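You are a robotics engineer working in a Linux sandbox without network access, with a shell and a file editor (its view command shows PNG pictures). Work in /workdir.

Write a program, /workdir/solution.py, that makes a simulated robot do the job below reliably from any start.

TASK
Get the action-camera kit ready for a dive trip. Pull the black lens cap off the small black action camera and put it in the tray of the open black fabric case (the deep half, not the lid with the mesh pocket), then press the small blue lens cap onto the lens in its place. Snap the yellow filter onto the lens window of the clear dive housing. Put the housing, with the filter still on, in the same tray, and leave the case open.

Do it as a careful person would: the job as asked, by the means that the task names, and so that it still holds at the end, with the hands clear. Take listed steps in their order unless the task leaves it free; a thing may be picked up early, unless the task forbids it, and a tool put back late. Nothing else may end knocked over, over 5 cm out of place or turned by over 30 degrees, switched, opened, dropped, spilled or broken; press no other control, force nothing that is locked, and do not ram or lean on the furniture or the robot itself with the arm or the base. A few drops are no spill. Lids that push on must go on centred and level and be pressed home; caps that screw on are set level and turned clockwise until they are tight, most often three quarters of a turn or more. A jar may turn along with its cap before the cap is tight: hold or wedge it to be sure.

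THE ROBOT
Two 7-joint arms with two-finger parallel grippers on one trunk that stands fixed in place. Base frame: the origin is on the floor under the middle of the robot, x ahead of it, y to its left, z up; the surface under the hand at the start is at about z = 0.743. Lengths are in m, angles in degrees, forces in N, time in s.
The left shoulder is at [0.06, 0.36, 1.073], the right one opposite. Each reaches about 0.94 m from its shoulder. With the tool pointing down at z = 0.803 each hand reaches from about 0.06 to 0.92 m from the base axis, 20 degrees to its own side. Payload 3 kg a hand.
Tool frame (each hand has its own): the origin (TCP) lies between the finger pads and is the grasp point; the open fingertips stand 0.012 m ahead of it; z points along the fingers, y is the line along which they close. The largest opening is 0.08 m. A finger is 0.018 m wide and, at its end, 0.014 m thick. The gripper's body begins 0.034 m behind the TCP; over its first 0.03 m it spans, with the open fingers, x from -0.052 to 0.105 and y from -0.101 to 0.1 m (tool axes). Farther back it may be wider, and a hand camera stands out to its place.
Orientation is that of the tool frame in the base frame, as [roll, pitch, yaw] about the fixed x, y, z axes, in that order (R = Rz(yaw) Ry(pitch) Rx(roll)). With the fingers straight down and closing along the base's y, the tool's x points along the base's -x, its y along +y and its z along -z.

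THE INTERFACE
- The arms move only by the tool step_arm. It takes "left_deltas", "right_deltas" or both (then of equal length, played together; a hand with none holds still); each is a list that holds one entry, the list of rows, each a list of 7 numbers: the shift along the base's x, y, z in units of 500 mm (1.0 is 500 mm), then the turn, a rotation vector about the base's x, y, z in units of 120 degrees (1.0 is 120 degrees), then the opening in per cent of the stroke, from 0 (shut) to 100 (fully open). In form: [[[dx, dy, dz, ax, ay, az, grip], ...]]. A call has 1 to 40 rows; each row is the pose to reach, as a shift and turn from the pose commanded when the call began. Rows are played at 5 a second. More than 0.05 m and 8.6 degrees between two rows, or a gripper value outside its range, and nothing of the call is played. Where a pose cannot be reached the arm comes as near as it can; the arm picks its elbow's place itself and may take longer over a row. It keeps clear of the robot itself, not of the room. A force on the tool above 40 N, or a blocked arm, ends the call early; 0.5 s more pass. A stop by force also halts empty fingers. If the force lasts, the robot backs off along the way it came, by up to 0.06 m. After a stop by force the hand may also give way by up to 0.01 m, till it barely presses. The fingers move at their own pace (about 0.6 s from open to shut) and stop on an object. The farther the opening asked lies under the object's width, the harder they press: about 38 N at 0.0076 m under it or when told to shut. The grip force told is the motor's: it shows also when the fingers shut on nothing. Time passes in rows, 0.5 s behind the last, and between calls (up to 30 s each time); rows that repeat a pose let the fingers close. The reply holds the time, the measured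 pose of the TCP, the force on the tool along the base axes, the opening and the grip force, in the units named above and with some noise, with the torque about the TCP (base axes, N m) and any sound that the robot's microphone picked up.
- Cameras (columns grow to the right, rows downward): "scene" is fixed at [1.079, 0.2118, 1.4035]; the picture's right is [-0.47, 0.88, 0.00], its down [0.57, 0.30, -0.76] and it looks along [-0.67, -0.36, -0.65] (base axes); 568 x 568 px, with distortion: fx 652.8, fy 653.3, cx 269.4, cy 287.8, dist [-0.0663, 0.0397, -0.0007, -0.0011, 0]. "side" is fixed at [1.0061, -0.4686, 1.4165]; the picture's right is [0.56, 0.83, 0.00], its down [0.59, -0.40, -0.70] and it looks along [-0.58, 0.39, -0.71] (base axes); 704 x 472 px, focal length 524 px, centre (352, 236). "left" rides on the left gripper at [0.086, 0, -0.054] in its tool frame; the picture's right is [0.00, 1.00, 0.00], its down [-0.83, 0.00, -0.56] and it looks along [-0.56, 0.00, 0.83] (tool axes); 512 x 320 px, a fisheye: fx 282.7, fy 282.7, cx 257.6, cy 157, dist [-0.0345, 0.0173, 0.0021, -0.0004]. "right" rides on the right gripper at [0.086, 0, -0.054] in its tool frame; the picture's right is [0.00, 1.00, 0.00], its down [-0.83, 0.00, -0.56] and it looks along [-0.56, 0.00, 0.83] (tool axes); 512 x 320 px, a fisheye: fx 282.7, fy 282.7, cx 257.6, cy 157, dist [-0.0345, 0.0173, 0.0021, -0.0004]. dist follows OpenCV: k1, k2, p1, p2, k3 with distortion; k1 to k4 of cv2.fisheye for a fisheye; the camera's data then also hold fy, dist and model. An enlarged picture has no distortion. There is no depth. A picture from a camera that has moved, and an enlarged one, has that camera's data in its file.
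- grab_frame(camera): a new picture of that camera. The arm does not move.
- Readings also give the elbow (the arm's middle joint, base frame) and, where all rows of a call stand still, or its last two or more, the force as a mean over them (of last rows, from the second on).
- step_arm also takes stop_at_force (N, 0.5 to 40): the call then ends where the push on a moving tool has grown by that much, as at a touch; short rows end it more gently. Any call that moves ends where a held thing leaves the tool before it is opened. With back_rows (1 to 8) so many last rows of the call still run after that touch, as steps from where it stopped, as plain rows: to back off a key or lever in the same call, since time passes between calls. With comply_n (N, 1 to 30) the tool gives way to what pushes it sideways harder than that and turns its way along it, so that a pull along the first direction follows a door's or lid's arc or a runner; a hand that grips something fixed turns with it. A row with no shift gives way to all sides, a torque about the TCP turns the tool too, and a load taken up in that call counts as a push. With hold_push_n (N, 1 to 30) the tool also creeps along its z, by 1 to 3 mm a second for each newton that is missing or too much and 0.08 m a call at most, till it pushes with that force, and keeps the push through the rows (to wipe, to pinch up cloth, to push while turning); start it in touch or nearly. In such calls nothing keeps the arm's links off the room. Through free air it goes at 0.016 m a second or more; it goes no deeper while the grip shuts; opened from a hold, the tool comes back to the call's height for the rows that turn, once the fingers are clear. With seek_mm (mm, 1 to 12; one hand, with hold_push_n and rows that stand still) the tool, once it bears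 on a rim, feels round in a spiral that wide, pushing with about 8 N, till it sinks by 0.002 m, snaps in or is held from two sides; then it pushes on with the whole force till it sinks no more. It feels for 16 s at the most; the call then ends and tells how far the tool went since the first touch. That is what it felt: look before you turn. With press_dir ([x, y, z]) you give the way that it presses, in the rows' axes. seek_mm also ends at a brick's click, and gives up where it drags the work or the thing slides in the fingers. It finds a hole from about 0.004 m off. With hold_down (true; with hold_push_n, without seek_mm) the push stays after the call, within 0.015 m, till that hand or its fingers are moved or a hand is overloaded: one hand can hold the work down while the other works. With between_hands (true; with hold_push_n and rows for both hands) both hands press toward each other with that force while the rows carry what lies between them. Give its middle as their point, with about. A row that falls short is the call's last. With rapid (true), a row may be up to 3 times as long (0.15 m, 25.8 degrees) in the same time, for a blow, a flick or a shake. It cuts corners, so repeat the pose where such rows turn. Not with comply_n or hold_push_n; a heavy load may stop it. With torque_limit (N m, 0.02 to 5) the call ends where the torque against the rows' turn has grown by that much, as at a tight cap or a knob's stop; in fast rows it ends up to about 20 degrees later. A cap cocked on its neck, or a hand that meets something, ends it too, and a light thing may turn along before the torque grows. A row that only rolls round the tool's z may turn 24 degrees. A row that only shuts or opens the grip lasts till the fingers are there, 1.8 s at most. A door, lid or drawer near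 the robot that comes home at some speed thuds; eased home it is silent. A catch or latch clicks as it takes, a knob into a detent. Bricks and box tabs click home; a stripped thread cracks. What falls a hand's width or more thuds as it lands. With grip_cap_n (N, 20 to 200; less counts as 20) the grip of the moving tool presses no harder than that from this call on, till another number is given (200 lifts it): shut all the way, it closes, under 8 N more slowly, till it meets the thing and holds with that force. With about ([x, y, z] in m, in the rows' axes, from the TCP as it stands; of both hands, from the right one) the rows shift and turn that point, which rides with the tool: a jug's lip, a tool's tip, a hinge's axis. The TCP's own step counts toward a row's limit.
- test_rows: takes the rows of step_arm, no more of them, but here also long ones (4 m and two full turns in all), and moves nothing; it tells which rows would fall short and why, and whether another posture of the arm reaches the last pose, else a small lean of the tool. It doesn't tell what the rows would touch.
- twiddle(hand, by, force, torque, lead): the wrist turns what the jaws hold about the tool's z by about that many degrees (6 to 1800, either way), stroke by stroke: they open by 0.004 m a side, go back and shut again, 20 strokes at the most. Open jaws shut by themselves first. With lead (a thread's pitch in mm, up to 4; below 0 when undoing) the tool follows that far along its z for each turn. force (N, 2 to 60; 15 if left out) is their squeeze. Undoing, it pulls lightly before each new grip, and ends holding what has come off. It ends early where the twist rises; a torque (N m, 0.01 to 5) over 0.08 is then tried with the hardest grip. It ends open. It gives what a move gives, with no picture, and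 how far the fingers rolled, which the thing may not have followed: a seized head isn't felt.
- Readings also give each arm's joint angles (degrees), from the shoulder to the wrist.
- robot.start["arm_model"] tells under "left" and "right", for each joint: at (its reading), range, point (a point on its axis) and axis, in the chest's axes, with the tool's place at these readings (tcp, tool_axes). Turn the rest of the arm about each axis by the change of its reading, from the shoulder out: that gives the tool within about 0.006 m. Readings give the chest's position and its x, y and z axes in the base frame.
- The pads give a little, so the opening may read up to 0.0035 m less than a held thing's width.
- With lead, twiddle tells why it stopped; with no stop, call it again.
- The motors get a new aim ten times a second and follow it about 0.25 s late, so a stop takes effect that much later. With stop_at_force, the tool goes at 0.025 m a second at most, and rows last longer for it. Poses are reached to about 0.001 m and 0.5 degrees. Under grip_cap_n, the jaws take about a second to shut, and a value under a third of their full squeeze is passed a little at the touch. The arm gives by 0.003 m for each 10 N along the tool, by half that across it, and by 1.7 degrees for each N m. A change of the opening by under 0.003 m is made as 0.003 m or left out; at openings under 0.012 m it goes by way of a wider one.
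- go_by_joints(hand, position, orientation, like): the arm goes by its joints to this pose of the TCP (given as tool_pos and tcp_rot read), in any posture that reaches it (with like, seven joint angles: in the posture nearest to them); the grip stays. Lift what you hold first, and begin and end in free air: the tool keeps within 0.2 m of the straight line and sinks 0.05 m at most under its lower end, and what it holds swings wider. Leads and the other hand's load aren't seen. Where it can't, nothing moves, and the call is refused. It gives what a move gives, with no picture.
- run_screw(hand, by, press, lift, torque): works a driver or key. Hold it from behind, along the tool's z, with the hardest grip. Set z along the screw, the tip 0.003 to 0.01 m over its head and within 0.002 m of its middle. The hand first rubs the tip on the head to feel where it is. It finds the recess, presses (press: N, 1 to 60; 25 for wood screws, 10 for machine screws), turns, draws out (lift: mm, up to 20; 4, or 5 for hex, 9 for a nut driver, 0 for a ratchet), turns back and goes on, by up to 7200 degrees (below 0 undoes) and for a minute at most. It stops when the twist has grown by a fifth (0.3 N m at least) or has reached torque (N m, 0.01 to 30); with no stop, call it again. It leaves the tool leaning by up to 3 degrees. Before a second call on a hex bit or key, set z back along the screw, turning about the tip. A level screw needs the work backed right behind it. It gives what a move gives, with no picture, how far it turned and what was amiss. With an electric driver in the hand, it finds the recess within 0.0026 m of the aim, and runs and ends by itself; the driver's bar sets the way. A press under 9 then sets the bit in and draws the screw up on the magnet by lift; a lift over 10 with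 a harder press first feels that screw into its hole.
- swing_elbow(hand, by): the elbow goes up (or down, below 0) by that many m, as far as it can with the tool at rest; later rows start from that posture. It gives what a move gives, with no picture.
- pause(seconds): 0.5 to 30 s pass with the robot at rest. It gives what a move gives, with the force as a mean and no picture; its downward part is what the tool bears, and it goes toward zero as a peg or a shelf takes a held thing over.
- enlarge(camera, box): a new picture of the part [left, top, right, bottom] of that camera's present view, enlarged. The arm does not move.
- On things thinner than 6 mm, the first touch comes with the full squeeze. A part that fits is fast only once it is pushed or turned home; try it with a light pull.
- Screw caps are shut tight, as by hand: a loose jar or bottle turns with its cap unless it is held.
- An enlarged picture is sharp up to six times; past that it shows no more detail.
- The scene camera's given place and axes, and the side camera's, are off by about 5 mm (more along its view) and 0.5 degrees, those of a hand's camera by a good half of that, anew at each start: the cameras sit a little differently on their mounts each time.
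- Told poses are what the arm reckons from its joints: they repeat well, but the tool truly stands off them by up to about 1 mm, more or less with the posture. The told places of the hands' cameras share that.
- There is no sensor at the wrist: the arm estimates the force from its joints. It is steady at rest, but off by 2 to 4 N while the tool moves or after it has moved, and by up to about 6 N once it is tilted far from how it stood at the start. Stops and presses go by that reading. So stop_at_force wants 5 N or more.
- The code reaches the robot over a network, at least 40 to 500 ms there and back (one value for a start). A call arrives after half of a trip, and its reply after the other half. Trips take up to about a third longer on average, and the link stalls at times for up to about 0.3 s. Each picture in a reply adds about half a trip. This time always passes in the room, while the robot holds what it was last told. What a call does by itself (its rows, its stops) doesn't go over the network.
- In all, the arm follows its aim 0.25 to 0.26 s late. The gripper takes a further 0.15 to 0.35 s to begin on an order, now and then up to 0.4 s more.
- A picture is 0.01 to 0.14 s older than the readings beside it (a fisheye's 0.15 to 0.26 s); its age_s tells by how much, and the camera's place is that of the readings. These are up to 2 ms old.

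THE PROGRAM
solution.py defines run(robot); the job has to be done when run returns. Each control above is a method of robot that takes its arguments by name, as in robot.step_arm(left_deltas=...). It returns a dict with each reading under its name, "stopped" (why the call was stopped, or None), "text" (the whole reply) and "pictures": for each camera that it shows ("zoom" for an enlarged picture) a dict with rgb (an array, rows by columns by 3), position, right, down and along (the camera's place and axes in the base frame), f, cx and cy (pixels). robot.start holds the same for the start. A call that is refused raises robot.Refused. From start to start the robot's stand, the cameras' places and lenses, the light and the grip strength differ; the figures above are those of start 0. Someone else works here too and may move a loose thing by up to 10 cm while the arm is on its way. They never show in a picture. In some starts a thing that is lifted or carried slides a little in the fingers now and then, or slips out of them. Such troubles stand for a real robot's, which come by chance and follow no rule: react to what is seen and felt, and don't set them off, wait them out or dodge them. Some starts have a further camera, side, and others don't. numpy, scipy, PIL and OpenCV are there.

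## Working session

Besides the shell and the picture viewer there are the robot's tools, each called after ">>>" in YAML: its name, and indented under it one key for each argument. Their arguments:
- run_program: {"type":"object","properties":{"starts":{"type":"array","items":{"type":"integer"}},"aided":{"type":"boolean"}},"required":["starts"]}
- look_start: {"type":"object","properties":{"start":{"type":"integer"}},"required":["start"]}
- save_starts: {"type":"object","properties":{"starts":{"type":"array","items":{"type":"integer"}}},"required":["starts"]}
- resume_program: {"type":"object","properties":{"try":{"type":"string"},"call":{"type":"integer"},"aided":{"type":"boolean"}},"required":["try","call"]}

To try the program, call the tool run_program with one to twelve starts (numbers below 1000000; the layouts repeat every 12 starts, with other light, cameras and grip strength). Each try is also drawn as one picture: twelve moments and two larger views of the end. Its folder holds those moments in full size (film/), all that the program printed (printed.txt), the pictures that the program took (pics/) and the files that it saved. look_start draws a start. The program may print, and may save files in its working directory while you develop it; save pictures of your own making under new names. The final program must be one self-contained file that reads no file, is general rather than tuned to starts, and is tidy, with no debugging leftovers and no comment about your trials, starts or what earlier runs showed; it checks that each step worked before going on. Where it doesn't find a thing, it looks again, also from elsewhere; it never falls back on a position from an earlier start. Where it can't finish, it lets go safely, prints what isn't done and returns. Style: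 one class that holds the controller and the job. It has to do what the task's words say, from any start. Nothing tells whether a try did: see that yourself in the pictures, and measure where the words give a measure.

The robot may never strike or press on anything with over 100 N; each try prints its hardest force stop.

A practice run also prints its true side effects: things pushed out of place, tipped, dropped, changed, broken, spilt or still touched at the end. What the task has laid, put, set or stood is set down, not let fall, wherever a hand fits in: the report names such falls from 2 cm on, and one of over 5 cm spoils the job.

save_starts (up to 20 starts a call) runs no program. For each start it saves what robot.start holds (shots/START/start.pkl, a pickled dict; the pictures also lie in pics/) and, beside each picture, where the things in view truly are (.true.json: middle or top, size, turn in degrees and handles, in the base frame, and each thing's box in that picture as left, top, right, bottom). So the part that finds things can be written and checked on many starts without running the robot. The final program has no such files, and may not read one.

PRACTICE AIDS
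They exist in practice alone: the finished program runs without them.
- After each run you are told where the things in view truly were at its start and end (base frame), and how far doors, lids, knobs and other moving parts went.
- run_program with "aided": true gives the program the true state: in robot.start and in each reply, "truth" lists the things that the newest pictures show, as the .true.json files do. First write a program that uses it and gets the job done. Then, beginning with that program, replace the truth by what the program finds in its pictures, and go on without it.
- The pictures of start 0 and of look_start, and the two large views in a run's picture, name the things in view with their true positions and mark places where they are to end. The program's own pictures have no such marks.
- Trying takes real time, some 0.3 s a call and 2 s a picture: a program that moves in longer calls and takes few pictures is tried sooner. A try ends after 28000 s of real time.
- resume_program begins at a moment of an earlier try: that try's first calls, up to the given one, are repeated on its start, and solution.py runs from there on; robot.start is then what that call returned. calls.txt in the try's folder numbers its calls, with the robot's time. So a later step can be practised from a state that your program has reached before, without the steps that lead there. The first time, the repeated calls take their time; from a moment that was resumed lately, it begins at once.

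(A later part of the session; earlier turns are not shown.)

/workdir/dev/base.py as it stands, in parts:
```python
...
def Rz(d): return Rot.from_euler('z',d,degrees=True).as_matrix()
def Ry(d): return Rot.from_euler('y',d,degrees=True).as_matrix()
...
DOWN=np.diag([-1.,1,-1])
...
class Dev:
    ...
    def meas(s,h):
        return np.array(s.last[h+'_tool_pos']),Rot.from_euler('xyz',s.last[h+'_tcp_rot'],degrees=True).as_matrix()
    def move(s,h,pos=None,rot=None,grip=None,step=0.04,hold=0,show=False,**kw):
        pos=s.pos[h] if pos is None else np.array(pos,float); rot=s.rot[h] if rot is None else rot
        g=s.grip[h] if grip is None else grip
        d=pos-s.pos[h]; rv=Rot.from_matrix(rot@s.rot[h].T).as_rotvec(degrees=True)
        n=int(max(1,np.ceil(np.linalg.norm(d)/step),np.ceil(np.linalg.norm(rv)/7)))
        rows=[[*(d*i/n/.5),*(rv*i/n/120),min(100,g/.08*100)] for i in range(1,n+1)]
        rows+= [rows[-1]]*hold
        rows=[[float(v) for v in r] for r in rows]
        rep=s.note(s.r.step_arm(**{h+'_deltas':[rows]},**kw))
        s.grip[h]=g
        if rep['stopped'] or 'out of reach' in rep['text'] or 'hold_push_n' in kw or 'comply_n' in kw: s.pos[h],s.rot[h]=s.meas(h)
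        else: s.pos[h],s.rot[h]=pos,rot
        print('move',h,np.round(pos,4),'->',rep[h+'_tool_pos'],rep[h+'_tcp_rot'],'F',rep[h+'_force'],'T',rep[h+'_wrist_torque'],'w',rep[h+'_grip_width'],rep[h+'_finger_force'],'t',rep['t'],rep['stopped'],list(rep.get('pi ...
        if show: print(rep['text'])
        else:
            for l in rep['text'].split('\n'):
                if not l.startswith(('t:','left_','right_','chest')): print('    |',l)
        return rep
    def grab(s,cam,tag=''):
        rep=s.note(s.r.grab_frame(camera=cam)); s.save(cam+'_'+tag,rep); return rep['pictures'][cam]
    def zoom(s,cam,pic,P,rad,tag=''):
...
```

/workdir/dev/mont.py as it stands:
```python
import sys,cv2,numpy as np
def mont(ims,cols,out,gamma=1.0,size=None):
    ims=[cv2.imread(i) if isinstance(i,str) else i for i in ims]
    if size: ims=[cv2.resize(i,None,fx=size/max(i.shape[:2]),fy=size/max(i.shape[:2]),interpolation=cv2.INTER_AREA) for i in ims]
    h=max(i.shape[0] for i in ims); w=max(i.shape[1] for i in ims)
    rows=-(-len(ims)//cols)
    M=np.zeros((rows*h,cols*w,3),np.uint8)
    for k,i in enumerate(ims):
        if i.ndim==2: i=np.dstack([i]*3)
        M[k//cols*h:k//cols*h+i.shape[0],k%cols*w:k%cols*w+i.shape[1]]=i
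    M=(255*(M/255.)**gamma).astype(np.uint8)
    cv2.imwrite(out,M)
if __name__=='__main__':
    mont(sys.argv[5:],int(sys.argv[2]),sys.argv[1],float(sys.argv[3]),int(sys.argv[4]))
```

View /workdir/dev/out/a.png

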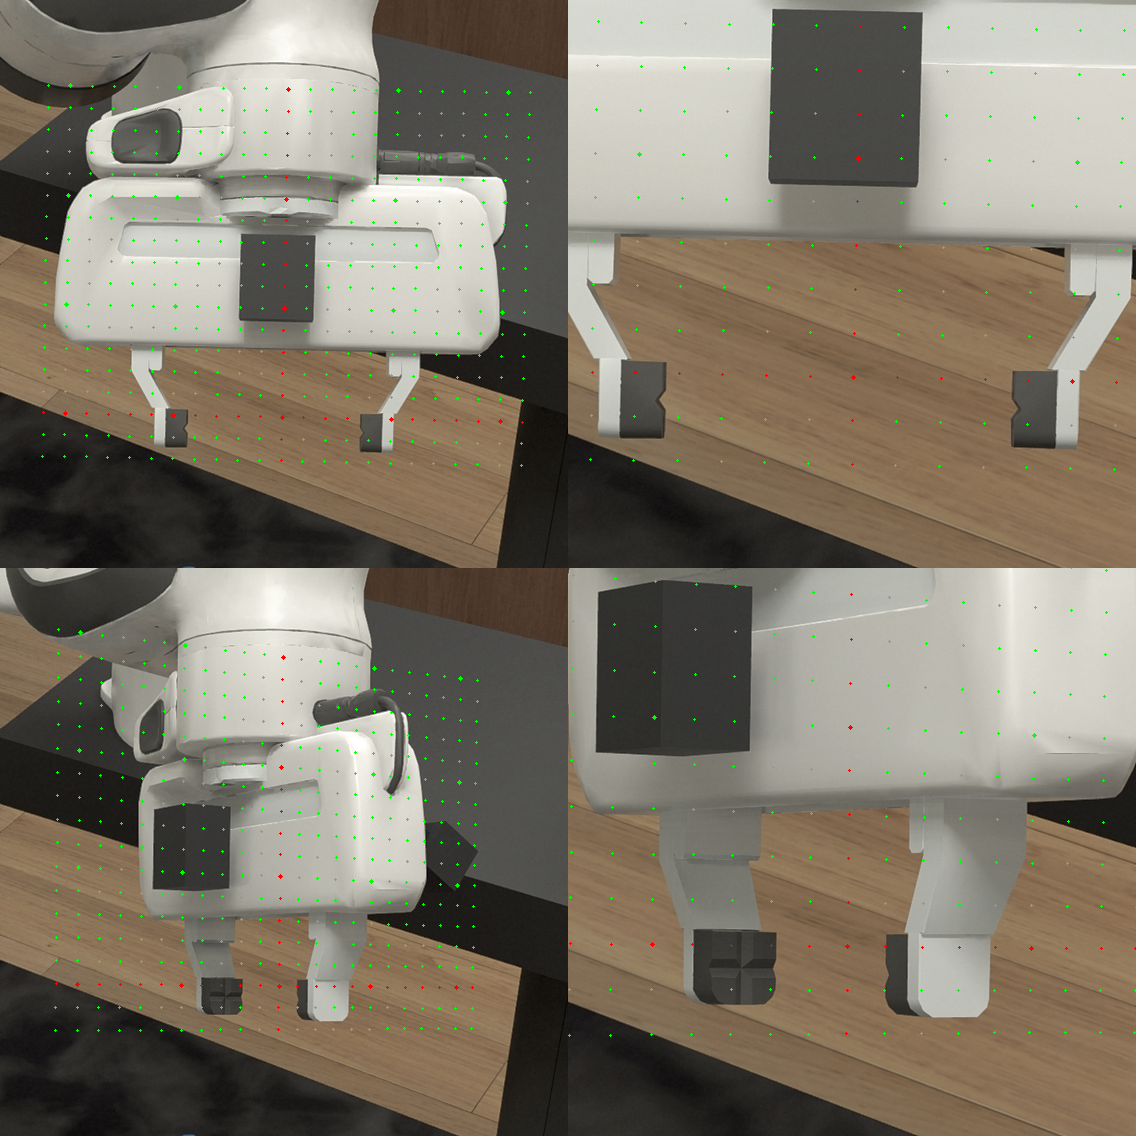

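View /workdir/dev/out/b.png

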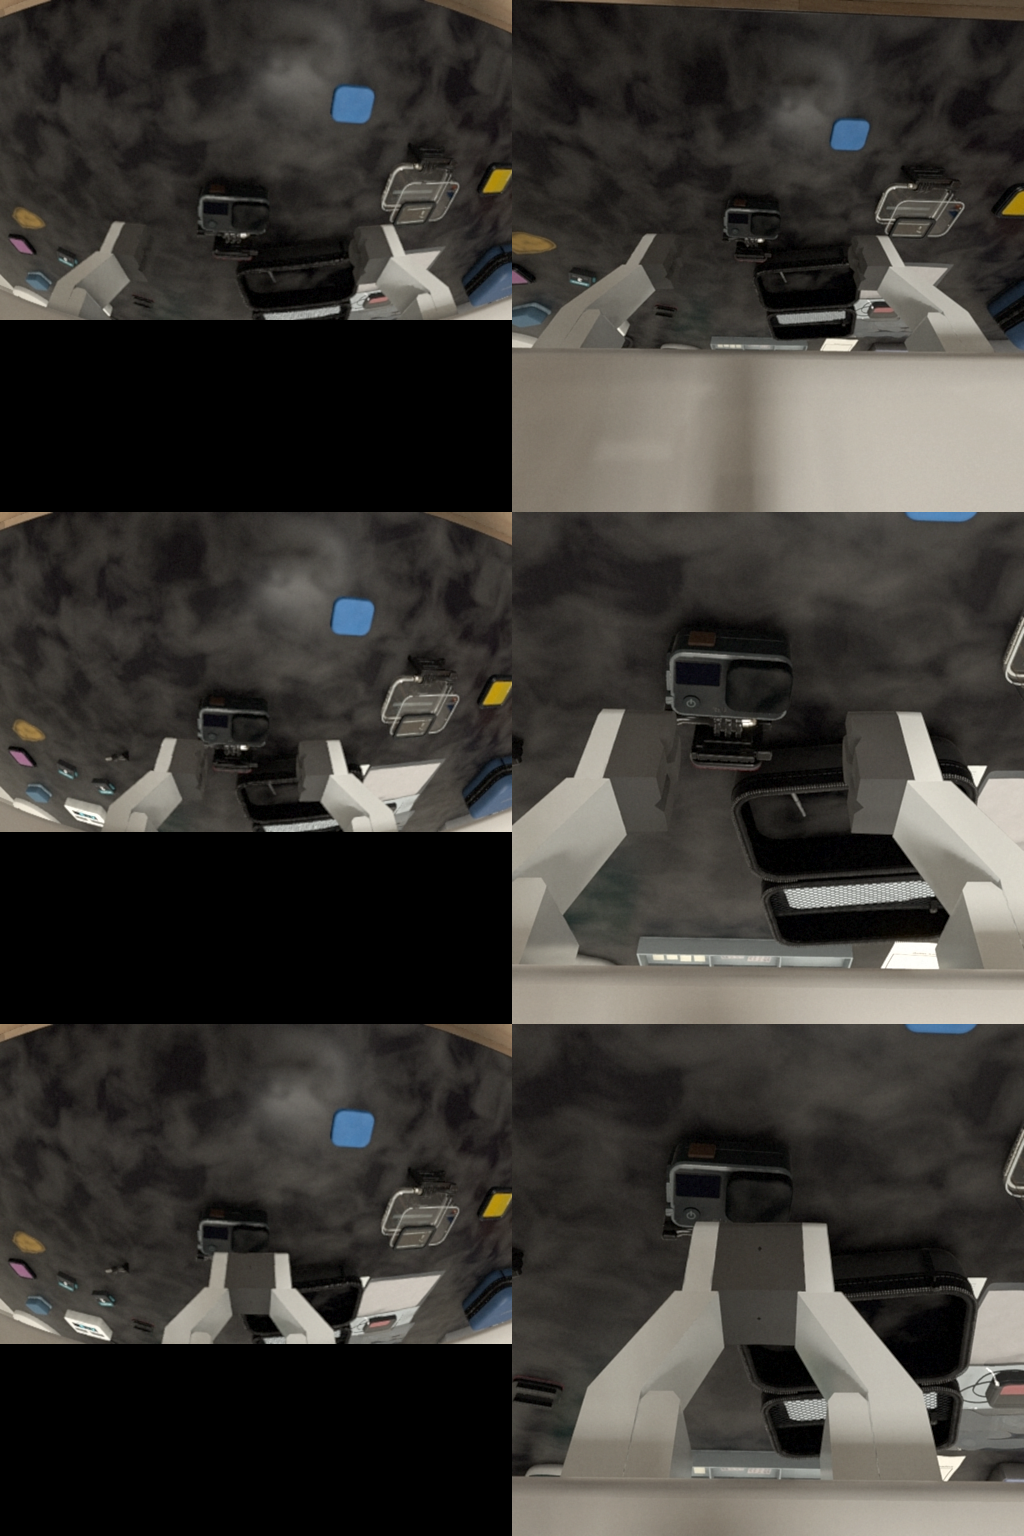

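```bash
cd /workdir; sed -i "s/if not l.startswith(('t:','left_','right_','chest'))/if not l.startswith(('t:','left_','right_','chest','left joints','right joints'))/; s/,list(rep.get('pictures',{})))/)/" dev/base.py; cat > dev/e3.py <<'E'
def run(robot):
    s=Dev(robot); T=s.truth
    cam=T['action camera']; cap=np.array(T['black lens cap']['centre'])
    Rc=Rz(cam['yaw']+90)@Ry(-4)
    def L(x,y,z): return cap+Rc@np.array([x,y,z])/1e3
    Rh=Rc@Rz(90)@Ry(-40)@DOWN
    # contact: the lower edge of the fingertip
    side=1 if (Rh[:,1]@Rc[:,0])>0 else -1
    off=Rh@np.array([.007,side*.047,.011])
    s.move('right',L(-2,-30,50)-off,Rh)
    s.move('right',L(-2,-30,4)-off,Rh,hold=2)
    s.move('right',L(-2,-30,-15)-off,Rh,step=.002,stop_at_force=6,show=False)
    print('contact local',Rc.T@(s.pos['right']+off-cap))
    Rp=Rc@Rz(-90)@Ry(-18)@DOWN
    offp=Rp@np.array([.005,0,.012])
    s.move('left',L(0,60,80)-offp,Rp,grip=.045)
    s.move('left',L(0,8,20)-offp,Rp,step=.02)
    s.move('left',L(0,0,-2)-offp,Rp,step=.005,hold=2)
    for c in ('scene','side'):
        s.zoom(c,robot.start['pictures'][c],cap+[0,0,.04],.16)
        s.zoom(c,robot.start['pictures'][c],cap,.05)
    s.move('right',hold=4,hold_push_n=20,hold_down=True,press_dir=[float(v) for v in -Rc[:,2]])
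    s.move('left',grip=0,hold=3)
    s.grab('left'); s.grab('right')
    for i in range(12):
        s.move('left',s.pos['left']+Rc[:,2]*.001,hold=2)
        print('   right F',s.last['right_force'],s.last['right_tool_pos'])
    s.grab('left'); s.grab('right')
    print(T['black lens cap'],T['action camera'])
    s.move('left',s.pos['left']+Rc@[0,.03,.04],hold=2)
    s.move('right',s.pos['right']+Rc@[0,-.01,.04],hold=2)
    for c in ('scene','side'):
        s.zoom(c,robot.start['pictures'][c],cap,.05)
E
cat dev/base.py dev/e3.py > solution.py
```

```text
(no output)
```

>>> run_program:
  starts: [0]
  aided: true

```text
start 0: the program ran to its end; ended at 37 s after 32 calls; force stops 0; side effects: lens cap is still touched; picture: runs/004_start0/film.png
truly, at the start (base frame, m): action camera middle [0.615, -0.221, 0.76], turned -95.0 degrees; clear dive housing middle [0.59, -0.021, 0.766], turned -92.0 degrees; black storage case tray top [0.746, -0.141, 0.748], turned -82.0 degrees; yellow dive filter middle [0.593, 0.119, 0.748], turned -92.0 degrees; camera record button middle [0.59, -0.236, 0.756], slid to -0.0 (shut 0.0, open 0.001); housing thumb screw middle [0.561, -0.006, 0.759], turned to 0.0 degrees (shut 0.0, open 180.0); housing latch middle [0.6, 0.021, 0.756], turned to -0.0 degrees (shut 0.0, open 80.0); black lens cap middle [0.608, -0.205, 0.774], turned -95.0 degrees; camera power button middle [0.623, -0.243, 0.771], slid to -0.0 (shut 0.0, open 0.001); camera battery door middle [0.612, -0.255, 0.757], turned to 0.2 degrees (shut 0.0, open 90.0); housing buckle middle [0.549, -0.03, 0.759], turned to 0.0 degrees (shut 0.0, open -50.0); blue lens cap middle [0.505, -0.118, 0.747], turned -92.0 degrees; housing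 record button middle [0.631, -0.005, 0.759], slid to -0.0 (shut 0.0, open 0.003); mount thumb screw middle [0.648, -0.247, 0.76], turned to 0.0 degrees (shut 0.0, open 180.0); housing back door middle [0.598, -0.021, 0.745], turned to -0.0 degrees (shut 0.0, open 150.0); tilting camera mount middle [0.647, -0.224, 0.76], turned -95.0 degrees
truly, at the end (base frame, m): action camera middle [0.614, -0.221, 0.76], turned -93.0 degrees; clear dive housing middle [0.59, -0.021, 0.766], turned -92.0 degrees; black storage case tray top [0.746, -0.141, 0.748], turned -82.0 degrees; black lens cap middle [0.607, -0.175, 0.825], turned -96.0 degrees; camera record button middle [0.589, -0.237, 0.756], slid to -0.0 (shut 0.0, open 0.001); camera power button middle [0.622, -0.243, 0.771], slid to -0.0 (shut 0.0, open 0.001); camera battery door middle [0.611, -0.256, 0.757], turned to 0.2 degrees (shut 0.0, open 90.0); battery door slide lock middle [0.621, -0.255, 0.769], slid to -0.0 (shut 0.0, open 0.005); tilting camera mount middle [0.646, -0.223, 0.76], turned -93.0 degrees; mount buckle middle [0.661, -0.225, 0.761], turned to 0.2 degrees (shut 0.0, open 50.0); mount thumb screw middle [0.648, -0.246, 0.76], turned to 0.0 degrees (shut 0.0, open 180.0); fitted adhesive base middle [0.668, -0.224, 0.761], turned -96.0 degrees; black storage case zip middle [0.676, -0.099, 0.77], slid to 0.0 (shut 0.104, open 0.0); blue lens cap middle [0.505, -0.118, 0.747], turned -92.0 degrees; black storage case middle [0.748, -0.141, 0.761], turned -82.0 degrees; steel pin middle [0.754, -0.179, 0.75], turned -72.0 degrees
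truly, parts that move: camera record button slides from 0 (shut) to 1 (open) mm: -0 at the start, -0 to -0 on the way, -0 at the end; housing thumb screw turns from 0 (shut) to 180 (open) degrees: 0 at the start, 0 to 0 on the way, 0 at the end; housing latch turns from 0 (shut) to 80 (open) degrees: -0 at the start, -0 to -0 on the way, -0 at the end; camera power button slides from 0 (shut) to 1 (open) mm: -0 at the start, -0 to -0 on the way, -0 at the end; camera battery door turns from 0 (shut) to 90 (open) degrees: 0.2 at the start, 0.2 to 0.2 on the way, 0.2 at the end; housing buckle turns from 0 (shut) to -50 (open) degrees: 0 at the start, 0 to 0 on the way, 0 at the end; housing record button slides from 0 (shut) to 3 (open) mm: -0 at the start, -0 to -0 on the way, -0 at the end; mount thumb screw turns from 0 (shut) to 180 (open) degrees: 0 at the start, 0 to 0 on the way, 0 at the end
3, -0.2056, 0.785] [175.9, 17.6, 84.0] F [2.9, -3.5, -5.6] T [0.33, -0.15, 0.19] w 0.0318 38.2 t 23.1 None
   right F [-3.2, 0.5, 19.4] [0.5594, -0.2325, 0.7799]
move left [ 0.6068 -0.2059  0.7899] -> [0.6061, -0.2056, 0.7905] [175.8, 17.8, 83.8] F [-1.7, 1.5, 0.7] T [0.0, -0.23, -0.05] w 0.0318 37.6 t 24.3 None
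    | heard: pop
   right F [-2.6, 0.6, 19.0] [0.5592, -0.2321, 0.7798]
move left [ 0.6067 -0.2059  0.7909] -> [0.6064, -0.2058, 0.7911] [175.8, 17.8, 83.8] F [-1.1, 0.6, 1.8] T [0.12, -0.07, 0.04] w 0.0318 38.3 t 25.6 None
   right F [-2.7, 0.5, 18.9] [0.5592, -0.2322, 0.7798]
move left [ 0.6067 -0.2059  0.7919] -> [0.606, -0.2062, 0.7918] [175.8, 17.8, 83.8] F [-2.7, 1.1, 1.4] T [0.12, -0.28, 0.13] w 0.0318 37.4 t 26.8 None
   right F [-2.7, -0.2, 19.0] [0.5593, -0.2325, 0.7798]
move left [ 0.6066 -0.2059  0.7929] -> [0.606, -0.2058, 0.7933] [175.8, 17.8, 83.8] F [-1.0, -0.2, 1.9] T [0.17, -0.13, 0.01] w 0.0318 37.9 t 28.0 None
   right F [-2.6, 0.3, 19.0] [0.5592, -0.2323, 0.7798]
move left [ 0.6065 -0.2059  0.7939] -> [0.6064, -0.2062, 0.7934] [175.9, 17.8, 83.8] F [-0.4, -0.8, 1.8] T [0.23, -0.06, 0.04] w 0.0316 37.6 t 30.0 None
   right F [-2.7, -0.5, 18.5] [0.5592, -0.2326, 0.7798]
move left [ 0.6065 -0.2059  0.7949] -> [0.6061, -0.2059, 0.794] [175.8, 17.8, 83.8] F [0.2, -1.4, 1.1] T [0.23, -0.06, -0.01] w 0.0316 38.4 t 31.2 None
   right F [-2.6, -0.1, 18.9] [0.5593, -0.2324, 0.7798]
move left [ 0.6064 -0.2059  0.7959] -> [0.6061, -0.2068, 0.7953] [175.8, 17.9, 83.8] F [0.0, -1.3, 1.5] T [0.12, 0.02, 0.0] w 0.0316 37.4 t 32.4 None
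   right F [-2.6, 0.1, 19.0] [0.5592, -0.2324, 0.7798]
move left [ 0.6063 -0.2059  0.7969] -> [0.6056, -0.2063, 0.7965] [175.8, 17.8, 83.8] F [0.4, -2.6, 0.8] T [0.29, -0.07, -0.09] w 0.0316 37.3 t 33.6 None
   right F [-2.6, 0.4, 19.0] [0.5592, -0.2322, 0.7798]
{'name': 'black lens cap', 'centre': [0.606, -0.205, 0.786], 'size': [0.036, 0.033, 0.007], 'yaw': -94.0, 'tilt': 4, 'foot_top_z': [0.781, 0.79]} {'name': 'action camera', 'centre': [0.616, -0.22, 0.76], 'size': [0.066, 0.048, 0.031], 'yaw': -93.0, 'tilt': 4, 'foot_top_z': [0.743, 0.777]}
move left [ 0.6061 -0.1758  0.8368] -> [0.6057, -0.1763, 0.8363] [175.8, 17.9, 83.8] F [-1.1, -1.3, -1.0] T [0.01, -0.25, 0.05] w 0.0316 36.8 t 35.4 None
move right [ 0.5553 -0.2422  0.8201] -> [0.5527, -0.2418, 0.8109] [-174.9, 40.0, -91.9] F [0.5, 1.2, -1.3] T [-0.04, 0.08, 0.04] w 0.0799 0.1 t 36.9 None
zoom scene  [121, 314, 195, 387]
zoom side  [317, 277, 382, 342]
```

```bash
cd /workdir; head -28 runs/004_start0/printed.txt; ls runs/004_start0/pics/*.png | tail -n +5 | xargs python3 dev/mont.py dev/out/a.png 4 0.65 480
```

```text
move right [ 0.5522 -0.2319  0.8334] -> [0.5525, -0.2315, 0.8337] [-174.8, 40.0, -91.6] F [-1.6, 0.5, -0.7] T [0.05, -0.16, 0.07] w 0.0799 0.1 t 3.4 None
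move right [ 0.5554 -0.2322  0.7875] -> [0.5551, -0.232, 0.7877] [-174.9, 40.0, -91.9] F [-1.4, 1.7, -0.8] T [-0.08, -0.19, 0.07] w 0.0799 0.1 t 4.8 None
move right [ 0.5567 -0.2323  0.7685] -> [0.5564, -0.2322, 0.7813] [-174.8, 40.0, -91.8] F [-2.5, -0.5, 0.0] T [0.11, -0.22, 0.08] w 0.0799 0.1 t 6.6 stopped in row 6 (right hand): the force on the tool changed by as much as was asked; the commanded pose now lies on the row's line, as far along as the tool got
    | stopped in row 6 (right hand): the force on the tool changed by as much as was asked; the commanded pose now lies on the row's line, as far along as the tool got
contact local [-0.00140435 -0.02988538 -0.00222341]
move left [ 0.6067 -0.1457  0.8667] -> [0.607, -0.146, 0.8659] [176.0, 17.8, 83.7] F [-1.5, -1.3, 1.7] T [0.17, -0.13, 0.08] w 0.0449 0.0 t 10.2 None
move left [ 0.6063 -0.1979  0.8069] -> [0.6058, -0.1978, 0.8068] [176.0, 17.8, 83.8] F [-1.9, -2.4, 0.6] T [0.26, -0.18, 0.2] w 0.0449 0.1 t 11.6 None
move left [ 0.6071 -0.206   0.7849] -> [0.6066, -0.2062, 0.785] [175.9, 17.9, 83.8] F [-0.8, -2.3, 0.1] T [0.3, -0.12, 0.04] w 0.0449 0.0 t 13.6 None
zoom scene  [33, 208, 276, 450]
zoom scene  [121, 314, 195, 387]
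zoom side  [240, 184, 458, 402]
zoom side  [317, 277, 382, 342]
move right [ 0.5564 -0.2322  0.7813] -> [0.559, -0.2325, 0.7802] [-172.6, 40.1, -90.5] F [-1.4, -0.3, 16.6] T [-0.13, -0.74, 0.04] w 0.0799 0.1 t 15.9 None
move left [ 0.6071 -0.206   0.7849] -> [0.6074, -0.2054, 0.7848] [175.8, 17.8, 83.9] F [0.0, -1.0, 1.0] T [0.29, -0.11, 0.14] w 0.0318 38.0 t 17.8 None
move left [ 0.6071 -0.206   0.7859] -> [0.6074, -0.2054, 0.7848] [175.8, 17.8, 83.9] F [0.6, -1.4, -0.5] T [0.29, -0.13, 0.14] w 0.0318 37.8 t 19.4 None
   right F [-2.7, 0.7, 19.0] [0.5594, -0.2323, 0.7798]
move left [ 0.607  -0.206   0.7869] -> [0.6074, -0.2054, 0.7849] [175.8, 17.7, 83.9] F [1.4, -2.2, -2.1] T [0.3, -0.13, 0.15] w 0.0318 38.5 t 20.6 None
   right F [-2.8, 0.5, 19.1] [0.5594, -0.2323, 0.7799]
move left [ 0.6069 -0.206   0.7879] -> [0.6073, -0.2055, 0.785] [175.9, 17.7, 84.0] F [1.9, -2.8, -3.8] T [0.31, -0.17, 0.18] w 0.0318 38.2 t 21.8 None
   right F [-3.1, 0.6, 19.2] [0.5594, -0.2324, 0.7799]
move left [ 0.6069 -0.206   0.7889] -> [0.6073, -0.2056, 0.785] [175.9, 17.6, 84.0] F [2.9, -3.5, -5.6] T [0.33, -0.15, 0.19] w 0.0318 38.2 t 23.1 None
   right F [-3.2, 0.5, 19.4] [0.5594, -0.2325, 0.7799]
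move left [ 0.6068 -0.2059  0.7899] -> [0.6061, -0.2056, 0.7905] [175.8, 17.8, 83.8] F [-1.7, 1.5, 0.7] T [0.0, -0.23, -0.05] w 0.0318 37.6 t 24.3 None
    | heard: pop
   right F [-2.6, 0.6, 19.0] [0.5592, -0.2321, 0.7798]
move left [ 0.6067 -0.2059  0.7909] -> [0.6064, -0.2058, 0.7911] [175.8, 17.8, 83.8] F [-1.1, 0.6, 1.8] T [0.12, -0.07, 0.04] w 0.0318 38.3 t 25.6 None
   right F [-2.7, 0.5, 18.9] [0.5592, -0.2322, 0.7798]
move left [ 0.6067 -0.2059  0.7919] -> [0.606, -0.2062, 0.7918] [175.8, 17.8, 83.8] F [-2.7, 1.1, 1.4] T [0.12, -0.28, 0.13] w 0.0318 37.4 t 26.8 None
```

View /workdir/dev/out/a.png

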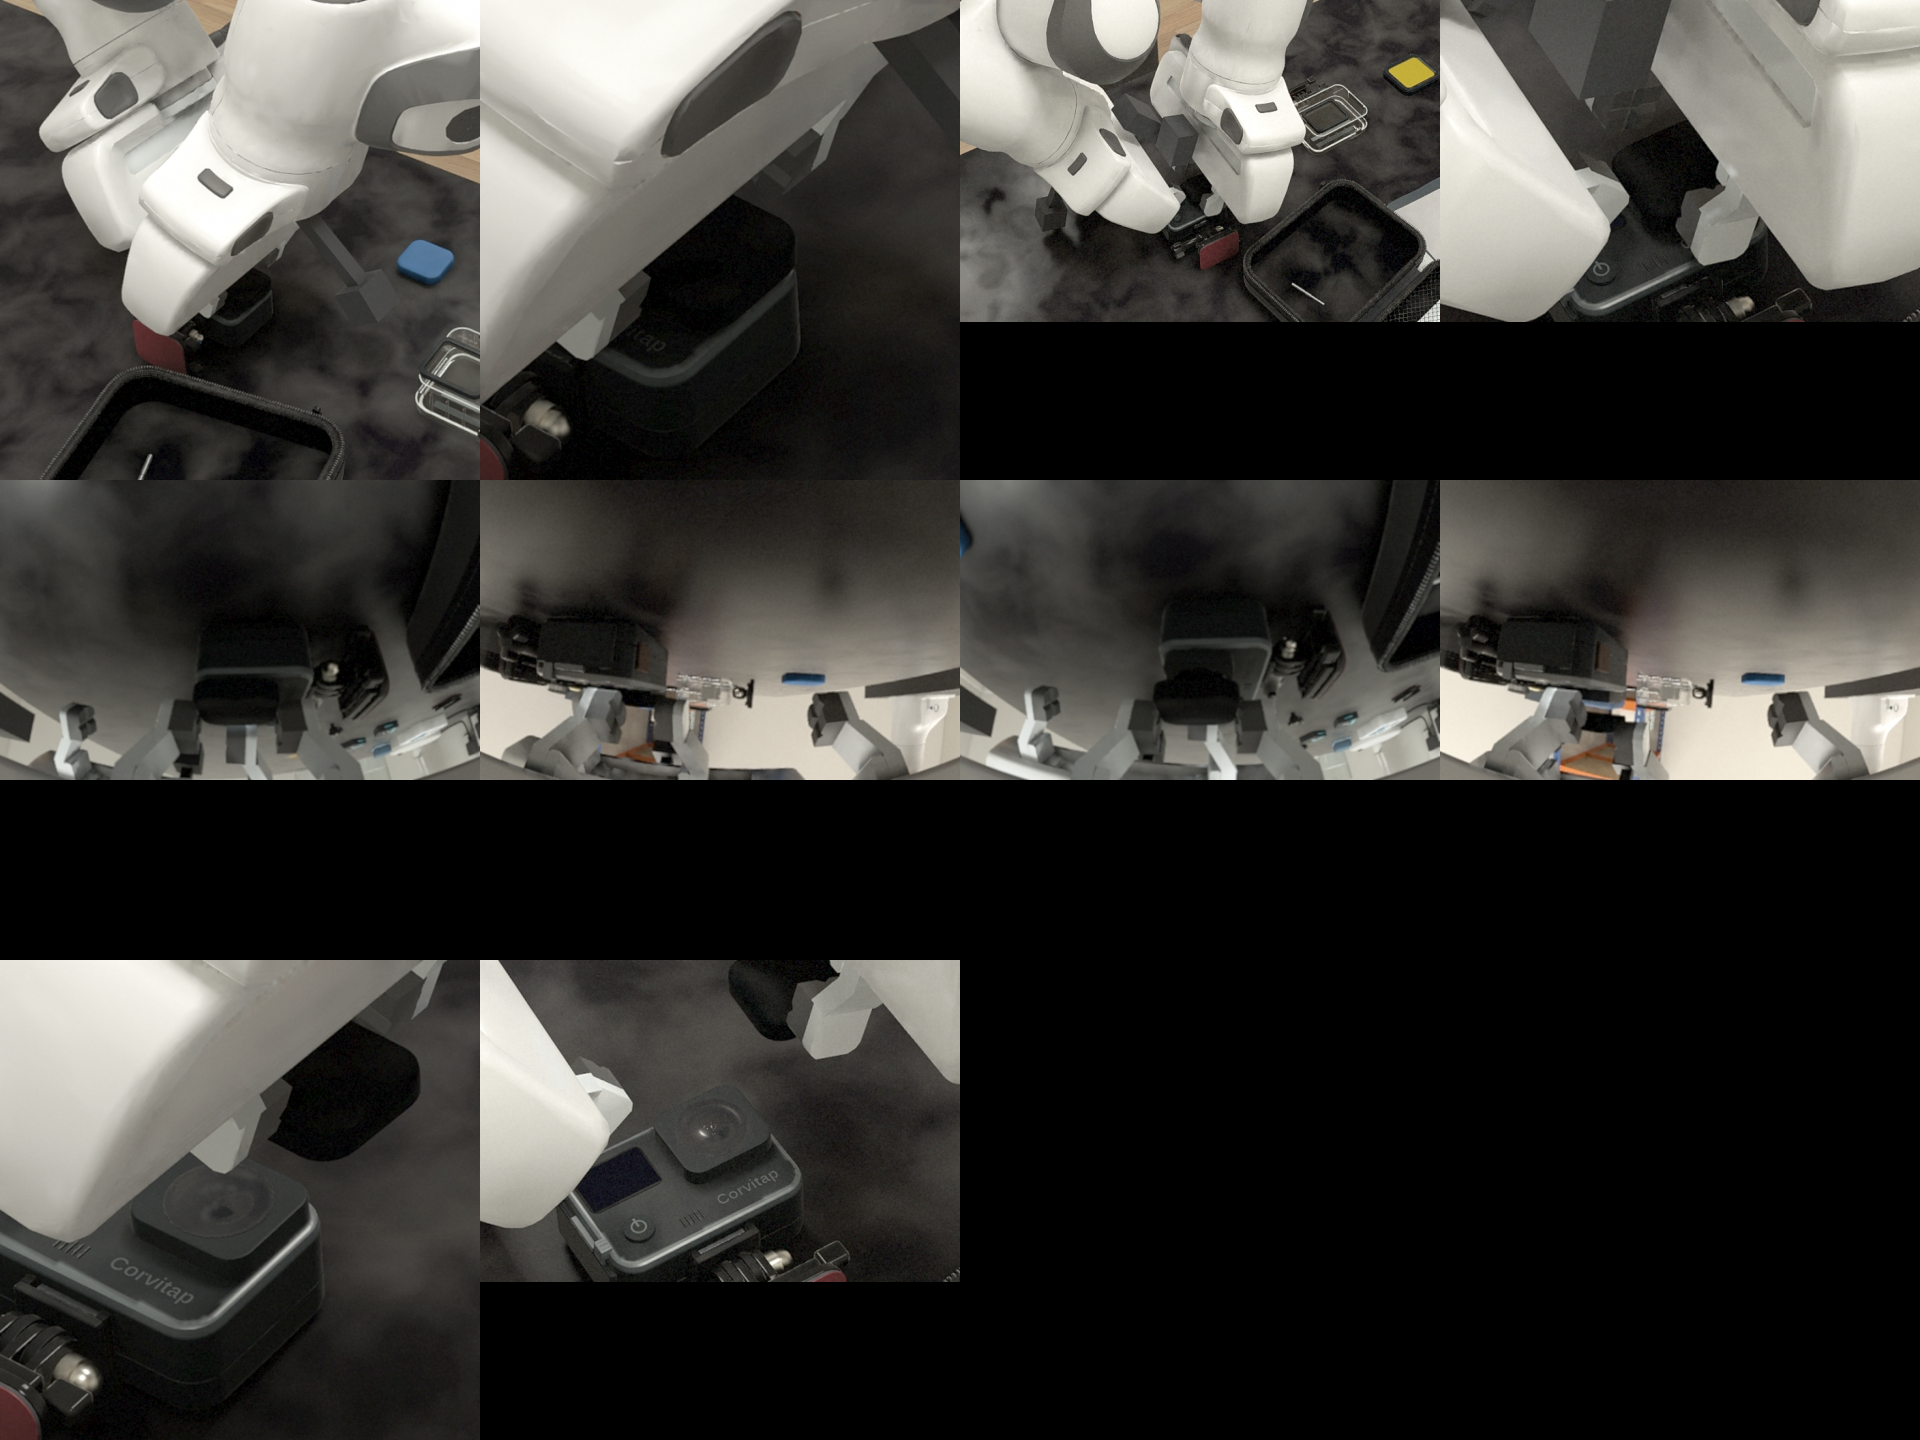

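```bash
cd /workdir; tail -3 runs/004_start0/calls.txt; python3 - <<'E'
import pickle,glob
d=pickle.load(open(sorted(glob.glob('runs/004_start0/d*.pkl'))[-1],'rb'))
for k in ('black storage case','steel pin','fitted adhesive base','black storage case zip','black storage case lid'): print(d['alltruth'].get(k))
E
cat > dev/e4.py <<'E'
def run(robot):
    s=Dev(robot); T=s.truth
    s.grip['left']=0
    pics={c:s.grab(c) for c in ('scene','side')}
    s.move('right',[.5,-.3,.95],DOWN)
    tr=T['black storage case tray']; Rt=Rz(tr['yaw']+90); c=np.array(tr['top'])
    Rp=Rt@Ry(-18)@DOWN; offp=Rp@np.array([.005,0,.012])
    s.move('left',[.62,-.15,.86],Rp)
    P=c+Rt@np.array([-.026,-.036,.0015])
    s.move('left',P+[0,0,.05]-offp,Rp)
    s.move('left',P+[0,0,.01]-offp,Rp,step=.02)
    s.move('left',P+[0,0,-.005]-offp,Rp,step=.002,stop_at_force=5)
    s.zoom('side',pics['side'],c,.1)
    s.move('left',grip=.038,hold=3)
    s.move('left',s.pos['left']+[0,0,.08])
    s.grab('left')
    print(T['black lens cap'],T.get('steel pin'))
    b=T['blue lens cap']; P=np.array(b['centre']); R=Rz(b['yaw']+90)@DOWN
    s.move('left',P+[0,0,.07],R,grip=.05)
    s.move('left',P+[0,0,.0095],R,step=.02,hold=1)
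    s.move('left',grip=0,hold=3)
    s.move('left',P+[0,0,.06],R,hold=1)
    p=s.grab('left'); s.zoom('left',p,s.pos['left']+[0,0,-.01],.035,'held')
    cam=T['action camera']; Rc=Rz(cam['yaw']+90)@Ry(-4); print(cam,T['blue lens cap'])
    cap=np.array(cam['centre'])+Rc@np.array([-.0078,.0152,.0145])
    R=Rc@DOWN; n=Rc[:,2]
    s.move('left',cap+n*.035,R,hold=1)
    s.move('left',cap+n*.02,R,hold=1)
    p=s.grab('left'); s.zoom('left',p,cap,.04,'over')
    for i in range(9):
        s.move('left',cap+n*(.018-.002*i),R,hold=2)
        if 'click' in s.last['text']: break
    s.zoom('left',p,cap,.04,'on'); print(T['action camera'],T['blue lens cap'])
    s.move('left',cap+n*.0095,R,hold=1)
    s.move('left',grip=.045,hold=3)
    s.move('left',cap+n*.08,R)
    b=T['yellow dive filter']; P=np.array(b['centre'])+[-.001,-.001,0]; R=Rz(b['yaw']+90)@DOWN
    s.move('left',P+[0,0,.1],R,grip=.07)
    s.move('left',P+[0,0,.0085],R,step=.02,hold=1)
    s.move('left',grip=0,hold=3)
    s.move('left',P+[0,0,.07],R,hold=1)
    p=s.grab('left'); s.zoom('left',p,s.pos['left']+[0,0,-.01],.045,'held')
    h=T['clear dive housing']; Rh=Rz(h['yaw']+90); R=Rh@DOWN
    w=np.array(h['centre'])+Rh@np.array([.016,-.014,.0175])
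    s.move('left',w+[0,0,.04],R,hold=1)
    s.move('left',w+[0,0,.018],R,hold=1)
    p=s.grab('left'); s.zoom('left',p,w,.05,'over'); s.zoom('side',pics['side'],w,.05)
    for i in range(10):
        s.move('left',w+[0,0,.016-.002*i],R,hold=2)
        if 'click' in s.last['text']: break
    s.zoom('left',p,w,.05,'on'); print(T['clear dive housing'],T['yellow dive filter'])
    s.move('left',s.meas('left')[0],R,hold=1)
    s.move('left',grip=.07,hold=3)
    s.move('left',w+[-.05,.1,.15],R)
    s.zoom('side',pics['side'],w,.05);s.zoom('side',pics['side'],cap,.05)
E
cat dev/base.py dev/e4.py > solution.py
```

```text
30 36.9 s step_arm
31 37.0 s enlarge
32 37.1 s enlarge
{'name': 'black storage case', 'centre': [0.748, -0.141, 0.761], 'size': [0.16, 0.123, 0.036], 'yaw': -82.0, 'tilt': 0, 'foot_top_z': [0.743, 0.779]}
{'name': 'steel pin', 'centre': [0.754, -0.179, 0.75], 'size': [0.003, 0.036, 0.003], 'yaw': -72.0, 'tilt': 0, 'foot_top_z': [0.748, 0.751]}
{'name': 'fitted adhesive base', 'centre': [0.668, -0.224, 0.761], 'size': [0.044, 0.011, 0.036], 'yaw': -96.0, 'tilt': 4, 'foot_top_z': [0.743, 0.78]}
{'name': 'black storage case zip', 'centre': [0.676, -0.099, 0.77], 'handles': [[0.675, -0.099, 0.763]], 'moves': 'slides', 'axis': [0.15, -0.99, 0.0], 'now': 0.0, 'shut_open': [0.104, 0.0]}
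None
```

>>> resume_program:
  try: "004_start0"
  call: 30
  aided: true

```text
start 0: the program crashed; ended at 76 s after 34 calls; force stops 0; side effects: spare cap tipped; picture: runs/005_start0/film.png
truly, at the start (base frame, m): action camera middle [0.615, -0.221, 0.76], turned -95.0 degrees; clear dive housing middle [0.59, -0.021, 0.766], turned -92.0 degrees; black storage case tray top [0.746, -0.141, 0.748], turned -82.0 degrees; yellow dive filter middle [0.593, 0.119, 0.748], turned -92.0 degrees; camera record button middle [0.59, -0.236, 0.756], slid to -0.0 (shut 0.0, open 0.001); housing thumb screw middle [0.561, -0.006, 0.759], turned to 0.0 degrees (shut 0.0, open 180.0); housing latch middle [0.6, 0.021, 0.756], turned to -0.0 degrees (shut 0.0, open 80.0); black lens cap middle [0.608, -0.205, 0.774], turned -95.0 degrees; camera power button middle [0.623, -0.243, 0.771], slid to -0.0 (shut 0.0, open 0.001); camera battery door middle [0.612, -0.255, 0.757], turned to 0.2 degrees (shut 0.0, open 90.0); housing buckle middle [0.549, -0.03, 0.759], turned to 0.0 degrees (shut 0.0, open -50.0); blue lens cap middle [0.505, -0.118, 0.747], turned -92.0 degrees; housing record button middle [0.631, -0.005, 0.759], slid to -0.0 (shut 0.0, open 0.003); mount thumb screw middle [0.648, -0.247, 0.76], turned to 0.0 degrees (shut 0.0, open 180.0); housing back door middle [0.598, -0.021, 0.745], turned to -0.0 degrees (shut 0.0, open 150.0); tilting camera mount middle [0.647, -0.224, 0.76], turned -95.0 degrees
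truly, at the end (base frame, m): action camera middle [0.614, -0.221, 0.76], turned -93.0 degrees; clear dive housing middle [0.59, -0.021, 0.766], turned -92.0 degrees; black storage case tray top [0.746, -0.141, 0.748], turned -82.0 degrees; camera power button middle [0.622, -0.243, 0.771], slid to -0.0 (shut 0.0, open 0.001); camera record button middle [0.589, -0.237, 0.756], slid to -0.0 (shut 0.0, open 0.001); battery door slide lock middle [0.621, -0.255, 0.769], slid to -0.0 (shut 0.0, open 0.005); tilting camera mount middle [0.646, -0.223, 0.76], turned -93.0 degrees; camera battery door middle [0.611, -0.256, 0.757], turned to 0.2 degrees (shut 0.0, open 90.0); blue lens cap middle [0.563, -0.192, 0.747], turned -104.0 degrees; mount buckle middle [0.661, -0.225, 0.761], turned to 0.2 degrees (shut 0.0, open 50.0); mount thumb screw middle [0.648, -0.246, 0.76], turned to 0.0 degrees (shut 0.0, open 180.0); fitted adhesive base middle [0.668, -0.224, 0.761], turned -96.0 degrees; black storage case zip middle [0.676, -0.099, 0.77], slid to 0.0 (shut 0.104, open 0.0); black lens cap middle [0.739, -0.17, 0.754], turned -172.0 degrees; steel pin middle [0.754, -0.179, 0.75], turned -72.0 degrees; black storage case middle [0.748, -0.141, 0.761], turned -82.0 degrees
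truly, parts that move: camera record button slides from 0 (shut) to 1 (open) mm: -0 at the start, -0 to -0 on the way, -0 at the end; housing thumb screw turns from 0 (shut) to 180 (open) degrees: 0 at the start, 0 to 0 on the way, 0 at the end; housing latch turns from 0 (shut) to 80 (open) degrees: -0 at the start, -0 to -0 on the way, -0 at the end; camera power button slides from 0 (shut) to 1 (open) mm: -0 at the start, -0 to -0 on the way, -0 at the end; camera battery door turns from 0 (shut) to 90 (open) degrees: 0.2 at the start, 0.2 to 0.2 on the way, 0.2 at the end; housing buckle turns from 0 (shut) to -50 (open) degrees: 0 at the start, 0 to 0 on the way, 0 at the end; housing record button slides from 0 (shut) to 3 (open) mm: -0 at the start, -0 to -0 on the way, -0 at the end; mount thumb screw turns from 0 (shut) to 180 (open) degrees: 0 at the start, 0 to 0 on the way, 0 at the end
ow 1 (row 1: the arm would meet the other arm; short by 0.028 m and 0.0 degrees)
move left [ 0.6056 -0.2053  0.7799] -> [0.5969, -0.199, 0.8074] [-179.9, 3.7, 177.2] F [-1.1, -0.7, 1.0] T [0.01, -0.13, 0.09] w 0.0174 38.2 t 69.3 None
    | left hand out of reach, approached as far as the arm can: row 1 (row 1: the arm would meet the other arm; short by 0.03 m and 0.0 degrees)
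move left [ 0.6057 -0.2053  0.7779] -> [0.5969, -0.199, 0.8074] [-179.9, 3.7, 177.2] F [-1.3, -0.6, 0.9] T [-0.01, -0.14, 0.09] w 0.0174 37.6 t 70.2 None
    | left hand out of reach, approached as far as the arm can: row 1 (row 1: the arm would meet the other arm; short by 0.031 m and 0.0 degrees)
move left [ 0.6059 -0.2054  0.7759] -> [0.5969, -0.199, 0.8074] [-179.9, 3.7, 177.2] F [-1.3, -0.7, 0.7] T [0.01, -0.15, 0.09] w 0.0174 37.9 t 71.0 None
    | left hand out of reach, approached as far as the arm can: row 1 (row 1: the arm would meet the other arm; short by 0.033 m and 0.0 degrees)
zoom left on [155, 124, 331, 300]
{'name': 'action camera', 'centre': [0.614, -0.221, 0.76], 'size': [0.066, 0.048, 0.031], 'yaw': -93.0, 'tilt': 4, 'foot_top_z': [0.743, 0.777]} {'name': 'blue lens cap', 'centre': [0.597, -0.199, 0.798], 'size': [0.036, 0.033, 0.007], 'yaw': -93.0, 'tilt': 4, 'foot_top_z': [0.793, 0.802]}
move left [ 0.6054 -0.2053  0.7834] -> [0.5969, -0.199, 0.8074] [-179.9, 3.7, 177.2] F [-1.2, -0.7, 0.8] T [0.01, -0.14, 0.09] w 0.0174 38.4 t 72.0 None
    | left hand out of reach, approached as far as the arm can: row 1 (row 1: the arm would meet the other arm; short by 0.026 m and 0.0 degrees)
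move left [ 0.5969 -0.199   0.8074] -> [0.5969, -0.199, 0.8074] [-179.9, 3.7, 177.2] F [-1.3, -0.8, 1.0] T [0.02, -0.15, 0.09] w 0.0454 0.1 t 73.8 None
move left [ 0.6004 -0.2051  0.8537] -> [0.5989, -0.202, 0.8309] [-180.0, 3.7, 177.1] F [-0.4, -2.5, 0.0] T [0.24, -0.08, -0.03] w 0.0454 0.1 t 75.6 None
    | left hand out of reach, approached as far as the arm can: row 2 (row 2: the arm would meet the other arm; short by 0.023 m and 0.0 degrees)
Traceback (most recent call last):
  File "solution.py", line 114, in run
    b=T['yellow dive filter']; P=np.array(b['centre'])+[-.001,-.001,0]; R=Rz(b['yaw']+90)@DOWN
      ~^^^^^^^^^^^^^^^^^^^^^^
KeyError: 'yellow dive filter'
```

```bash
cd /workdir; head -24 runs/005_start0/printed.txt | cut -c1-220; ls runs/005_start0/pics/*zoom.png | xargs python3 dev/mont.py dev/out/a.png 4 0.65 450
```

```text
move right [ 0.5  -0.3   0.95] -> [0.5002, -0.3001, 0.9501] [-179.9, -0.1, -179.8] F [-0.4, -0.3, -1.4] T [0.08, 0.03, 0.12] w 0.0799 0.1 t 40.8 None
move left [ 0.62 -0.15  0.86] -> [0.62, -0.1496, 0.8604] [179.7, 18.2, -172.4] F [1.1, -2.1, -0.1] T [0.13, -0.02, 0.03] w 0.0314 36.4 t 44.4 None
move left [ 0.7263 -0.1801  0.8125] -> [0.7078, -0.1745, 0.8207] [179.9, 18.1, -172.2] F [-1.2, -2.1, -0.4] T [0.19, -0.05, 0.03] w 0.0314 36.1 t 48.6 None
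    | left hand out of reach, approached as far as the arm can: row 4 (row 4: the arm is stretched; short by 0.02 m and 0.0 degrees)
move left [ 0.7263 -0.1801  0.7725] -> [0.7077, -0.1747, 0.8197] [179.9, 18.1, -172.2] F [-1.0, -2.1, 0.1] T [0.16, -0.08, 0.03] w 0.0314 36.1 t 49.4 None
    | left hand out of reach, approached as far as the arm can: row 1 (row 1: the arm would meet the other arm; short by 0.016 m and 0.0 degrees)
move left [ 0.7263 -0.1801  0.7575] -> [0.7078, -0.1747, 0.8198] [179.9, 18.1, -172.2] F [-1.2, -2.1, -0.1] T [0.16, -0.1, 0.03] w 0.0314 36.2 t 50.4 None
    | left hand out of reach, approached as far as the arm can: row 2 (row 2: the arm would meet the other arm; short by 0.003 m and 0.0 degrees)
zoom side  [373, 299, 506, 431]
move left [ 0.7078 -0.1747  0.8198] -> [0.7078, -0.1747, 0.8198] [179.9, 18.1, -172.2] F [-0.9, -2.1, 0.0] T [0.16, -0.07, 0.03] w 0.0384 0.0 t 52.2 None
move left [ 0.7078 -0.1747  0.8998] -> [0.7088, -0.1747, 0.899] [179.9, 18.0, -172.2] F [-1.7, -2.0, -0.2] T [0.21, -0.09, 0.0] w 0.0384 0.0 t 53.2 None
{'name': 'black lens cap', 'centre': [0.739, -0.17, 0.754], 'size': [0.036, 0.033, 0.007], 'yaw': -172.0, 'tilt': 174, 'foot_top_z': [0.748, 0.759]} {'name': 'steel pin', 'centre': [0.754, -0.179, 0.75], 'size': [0.003, 
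move left [ 0.505 -0.118  0.817] -> [0.5053, -0.1176, 0.8166] [179.9, 0.1, 178.0] F [-1.3, -2.3, 0.4] T [0.2, -0.22, 0.07] w 0.0504 0.1 t 55.3 None
move left [ 0.505  -0.118   0.7565] -> [0.5056, -0.1176, 0.7566] [179.9, -0.1, 178.1] F [-0.6, -1.3, 0.4] T [0.09, -0.03, 0.03] w 0.0504 0.0 t 56.9 None
move left [ 0.505  -0.118   0.7565] -> [0.5057, -0.1176, 0.7567] [179.8, -0.1, 178.1] F [-0.7, -0.9, 3.7] T [0.09, 0.01, 0.05] w 0.0174 38.2 t 59.0 None
move left [ 0.505 -0.118  0.807] -> [0.5058, -0.1179, 0.8065] [179.9, -0.1, 178.1] F [-0.6, -2.5, 0.6] T [0.27, -0.05, 0.01] w 0.0174 37.7 t 60.2 None
zoom left held [162, 151, 348, 320]
{'name': 'action camera', 'centre': [0.614, -0.221, 0.76], 'size': [0.066, 0.048, 0.031], 'yaw': -93.0, 'tilt': 4, 'foot_top_z': [0.743, 0.777]} {'name': 'blue lens cap', 'centre': [0.505, -0.118, 0.796], 'size': [0.036,
move left [ 0.6036 -0.2052  0.8088] -> [0.5968, -0.1992, 0.8088] [-179.9, 3.8, 177.1] F [-0.7, -0.8, 1.5] T [0.02, -0.04, 0.03] w 0.0174 38.0 t 62.0 None
    | left hand out of reach, approached as far as the arm can: row 4 (row 4: the arm would meet the other arm; short by 0.01 m and 0.0 degrees)
move left [ 0.6046 -0.2053  0.7939] -> [0.5969, -0.199, 0.8073] [-179.9, 3.7, 177.2] F [-1.3, -0.8, 0.8] T [0.01, -0.14, 0.09] w 0.0174 38.1 t 62.9 None
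    | left hand out of reach, approached as far as the arm can: row 1 (row 1: the arm would meet the other arm; short by 0.017 m and 0.0 degrees)
zoom left over [155, 124, 331, 300]
move left [ 0.6048 -0.2053  0.7919] -> [0.5969, -0.199, 0.8074] [-179.9, 3.7, 177.2] F [-1.1, -0.7, 0.7] T [0.0, -0.12, 0.09] w 0.0174 37.8 t 64.1 None
```

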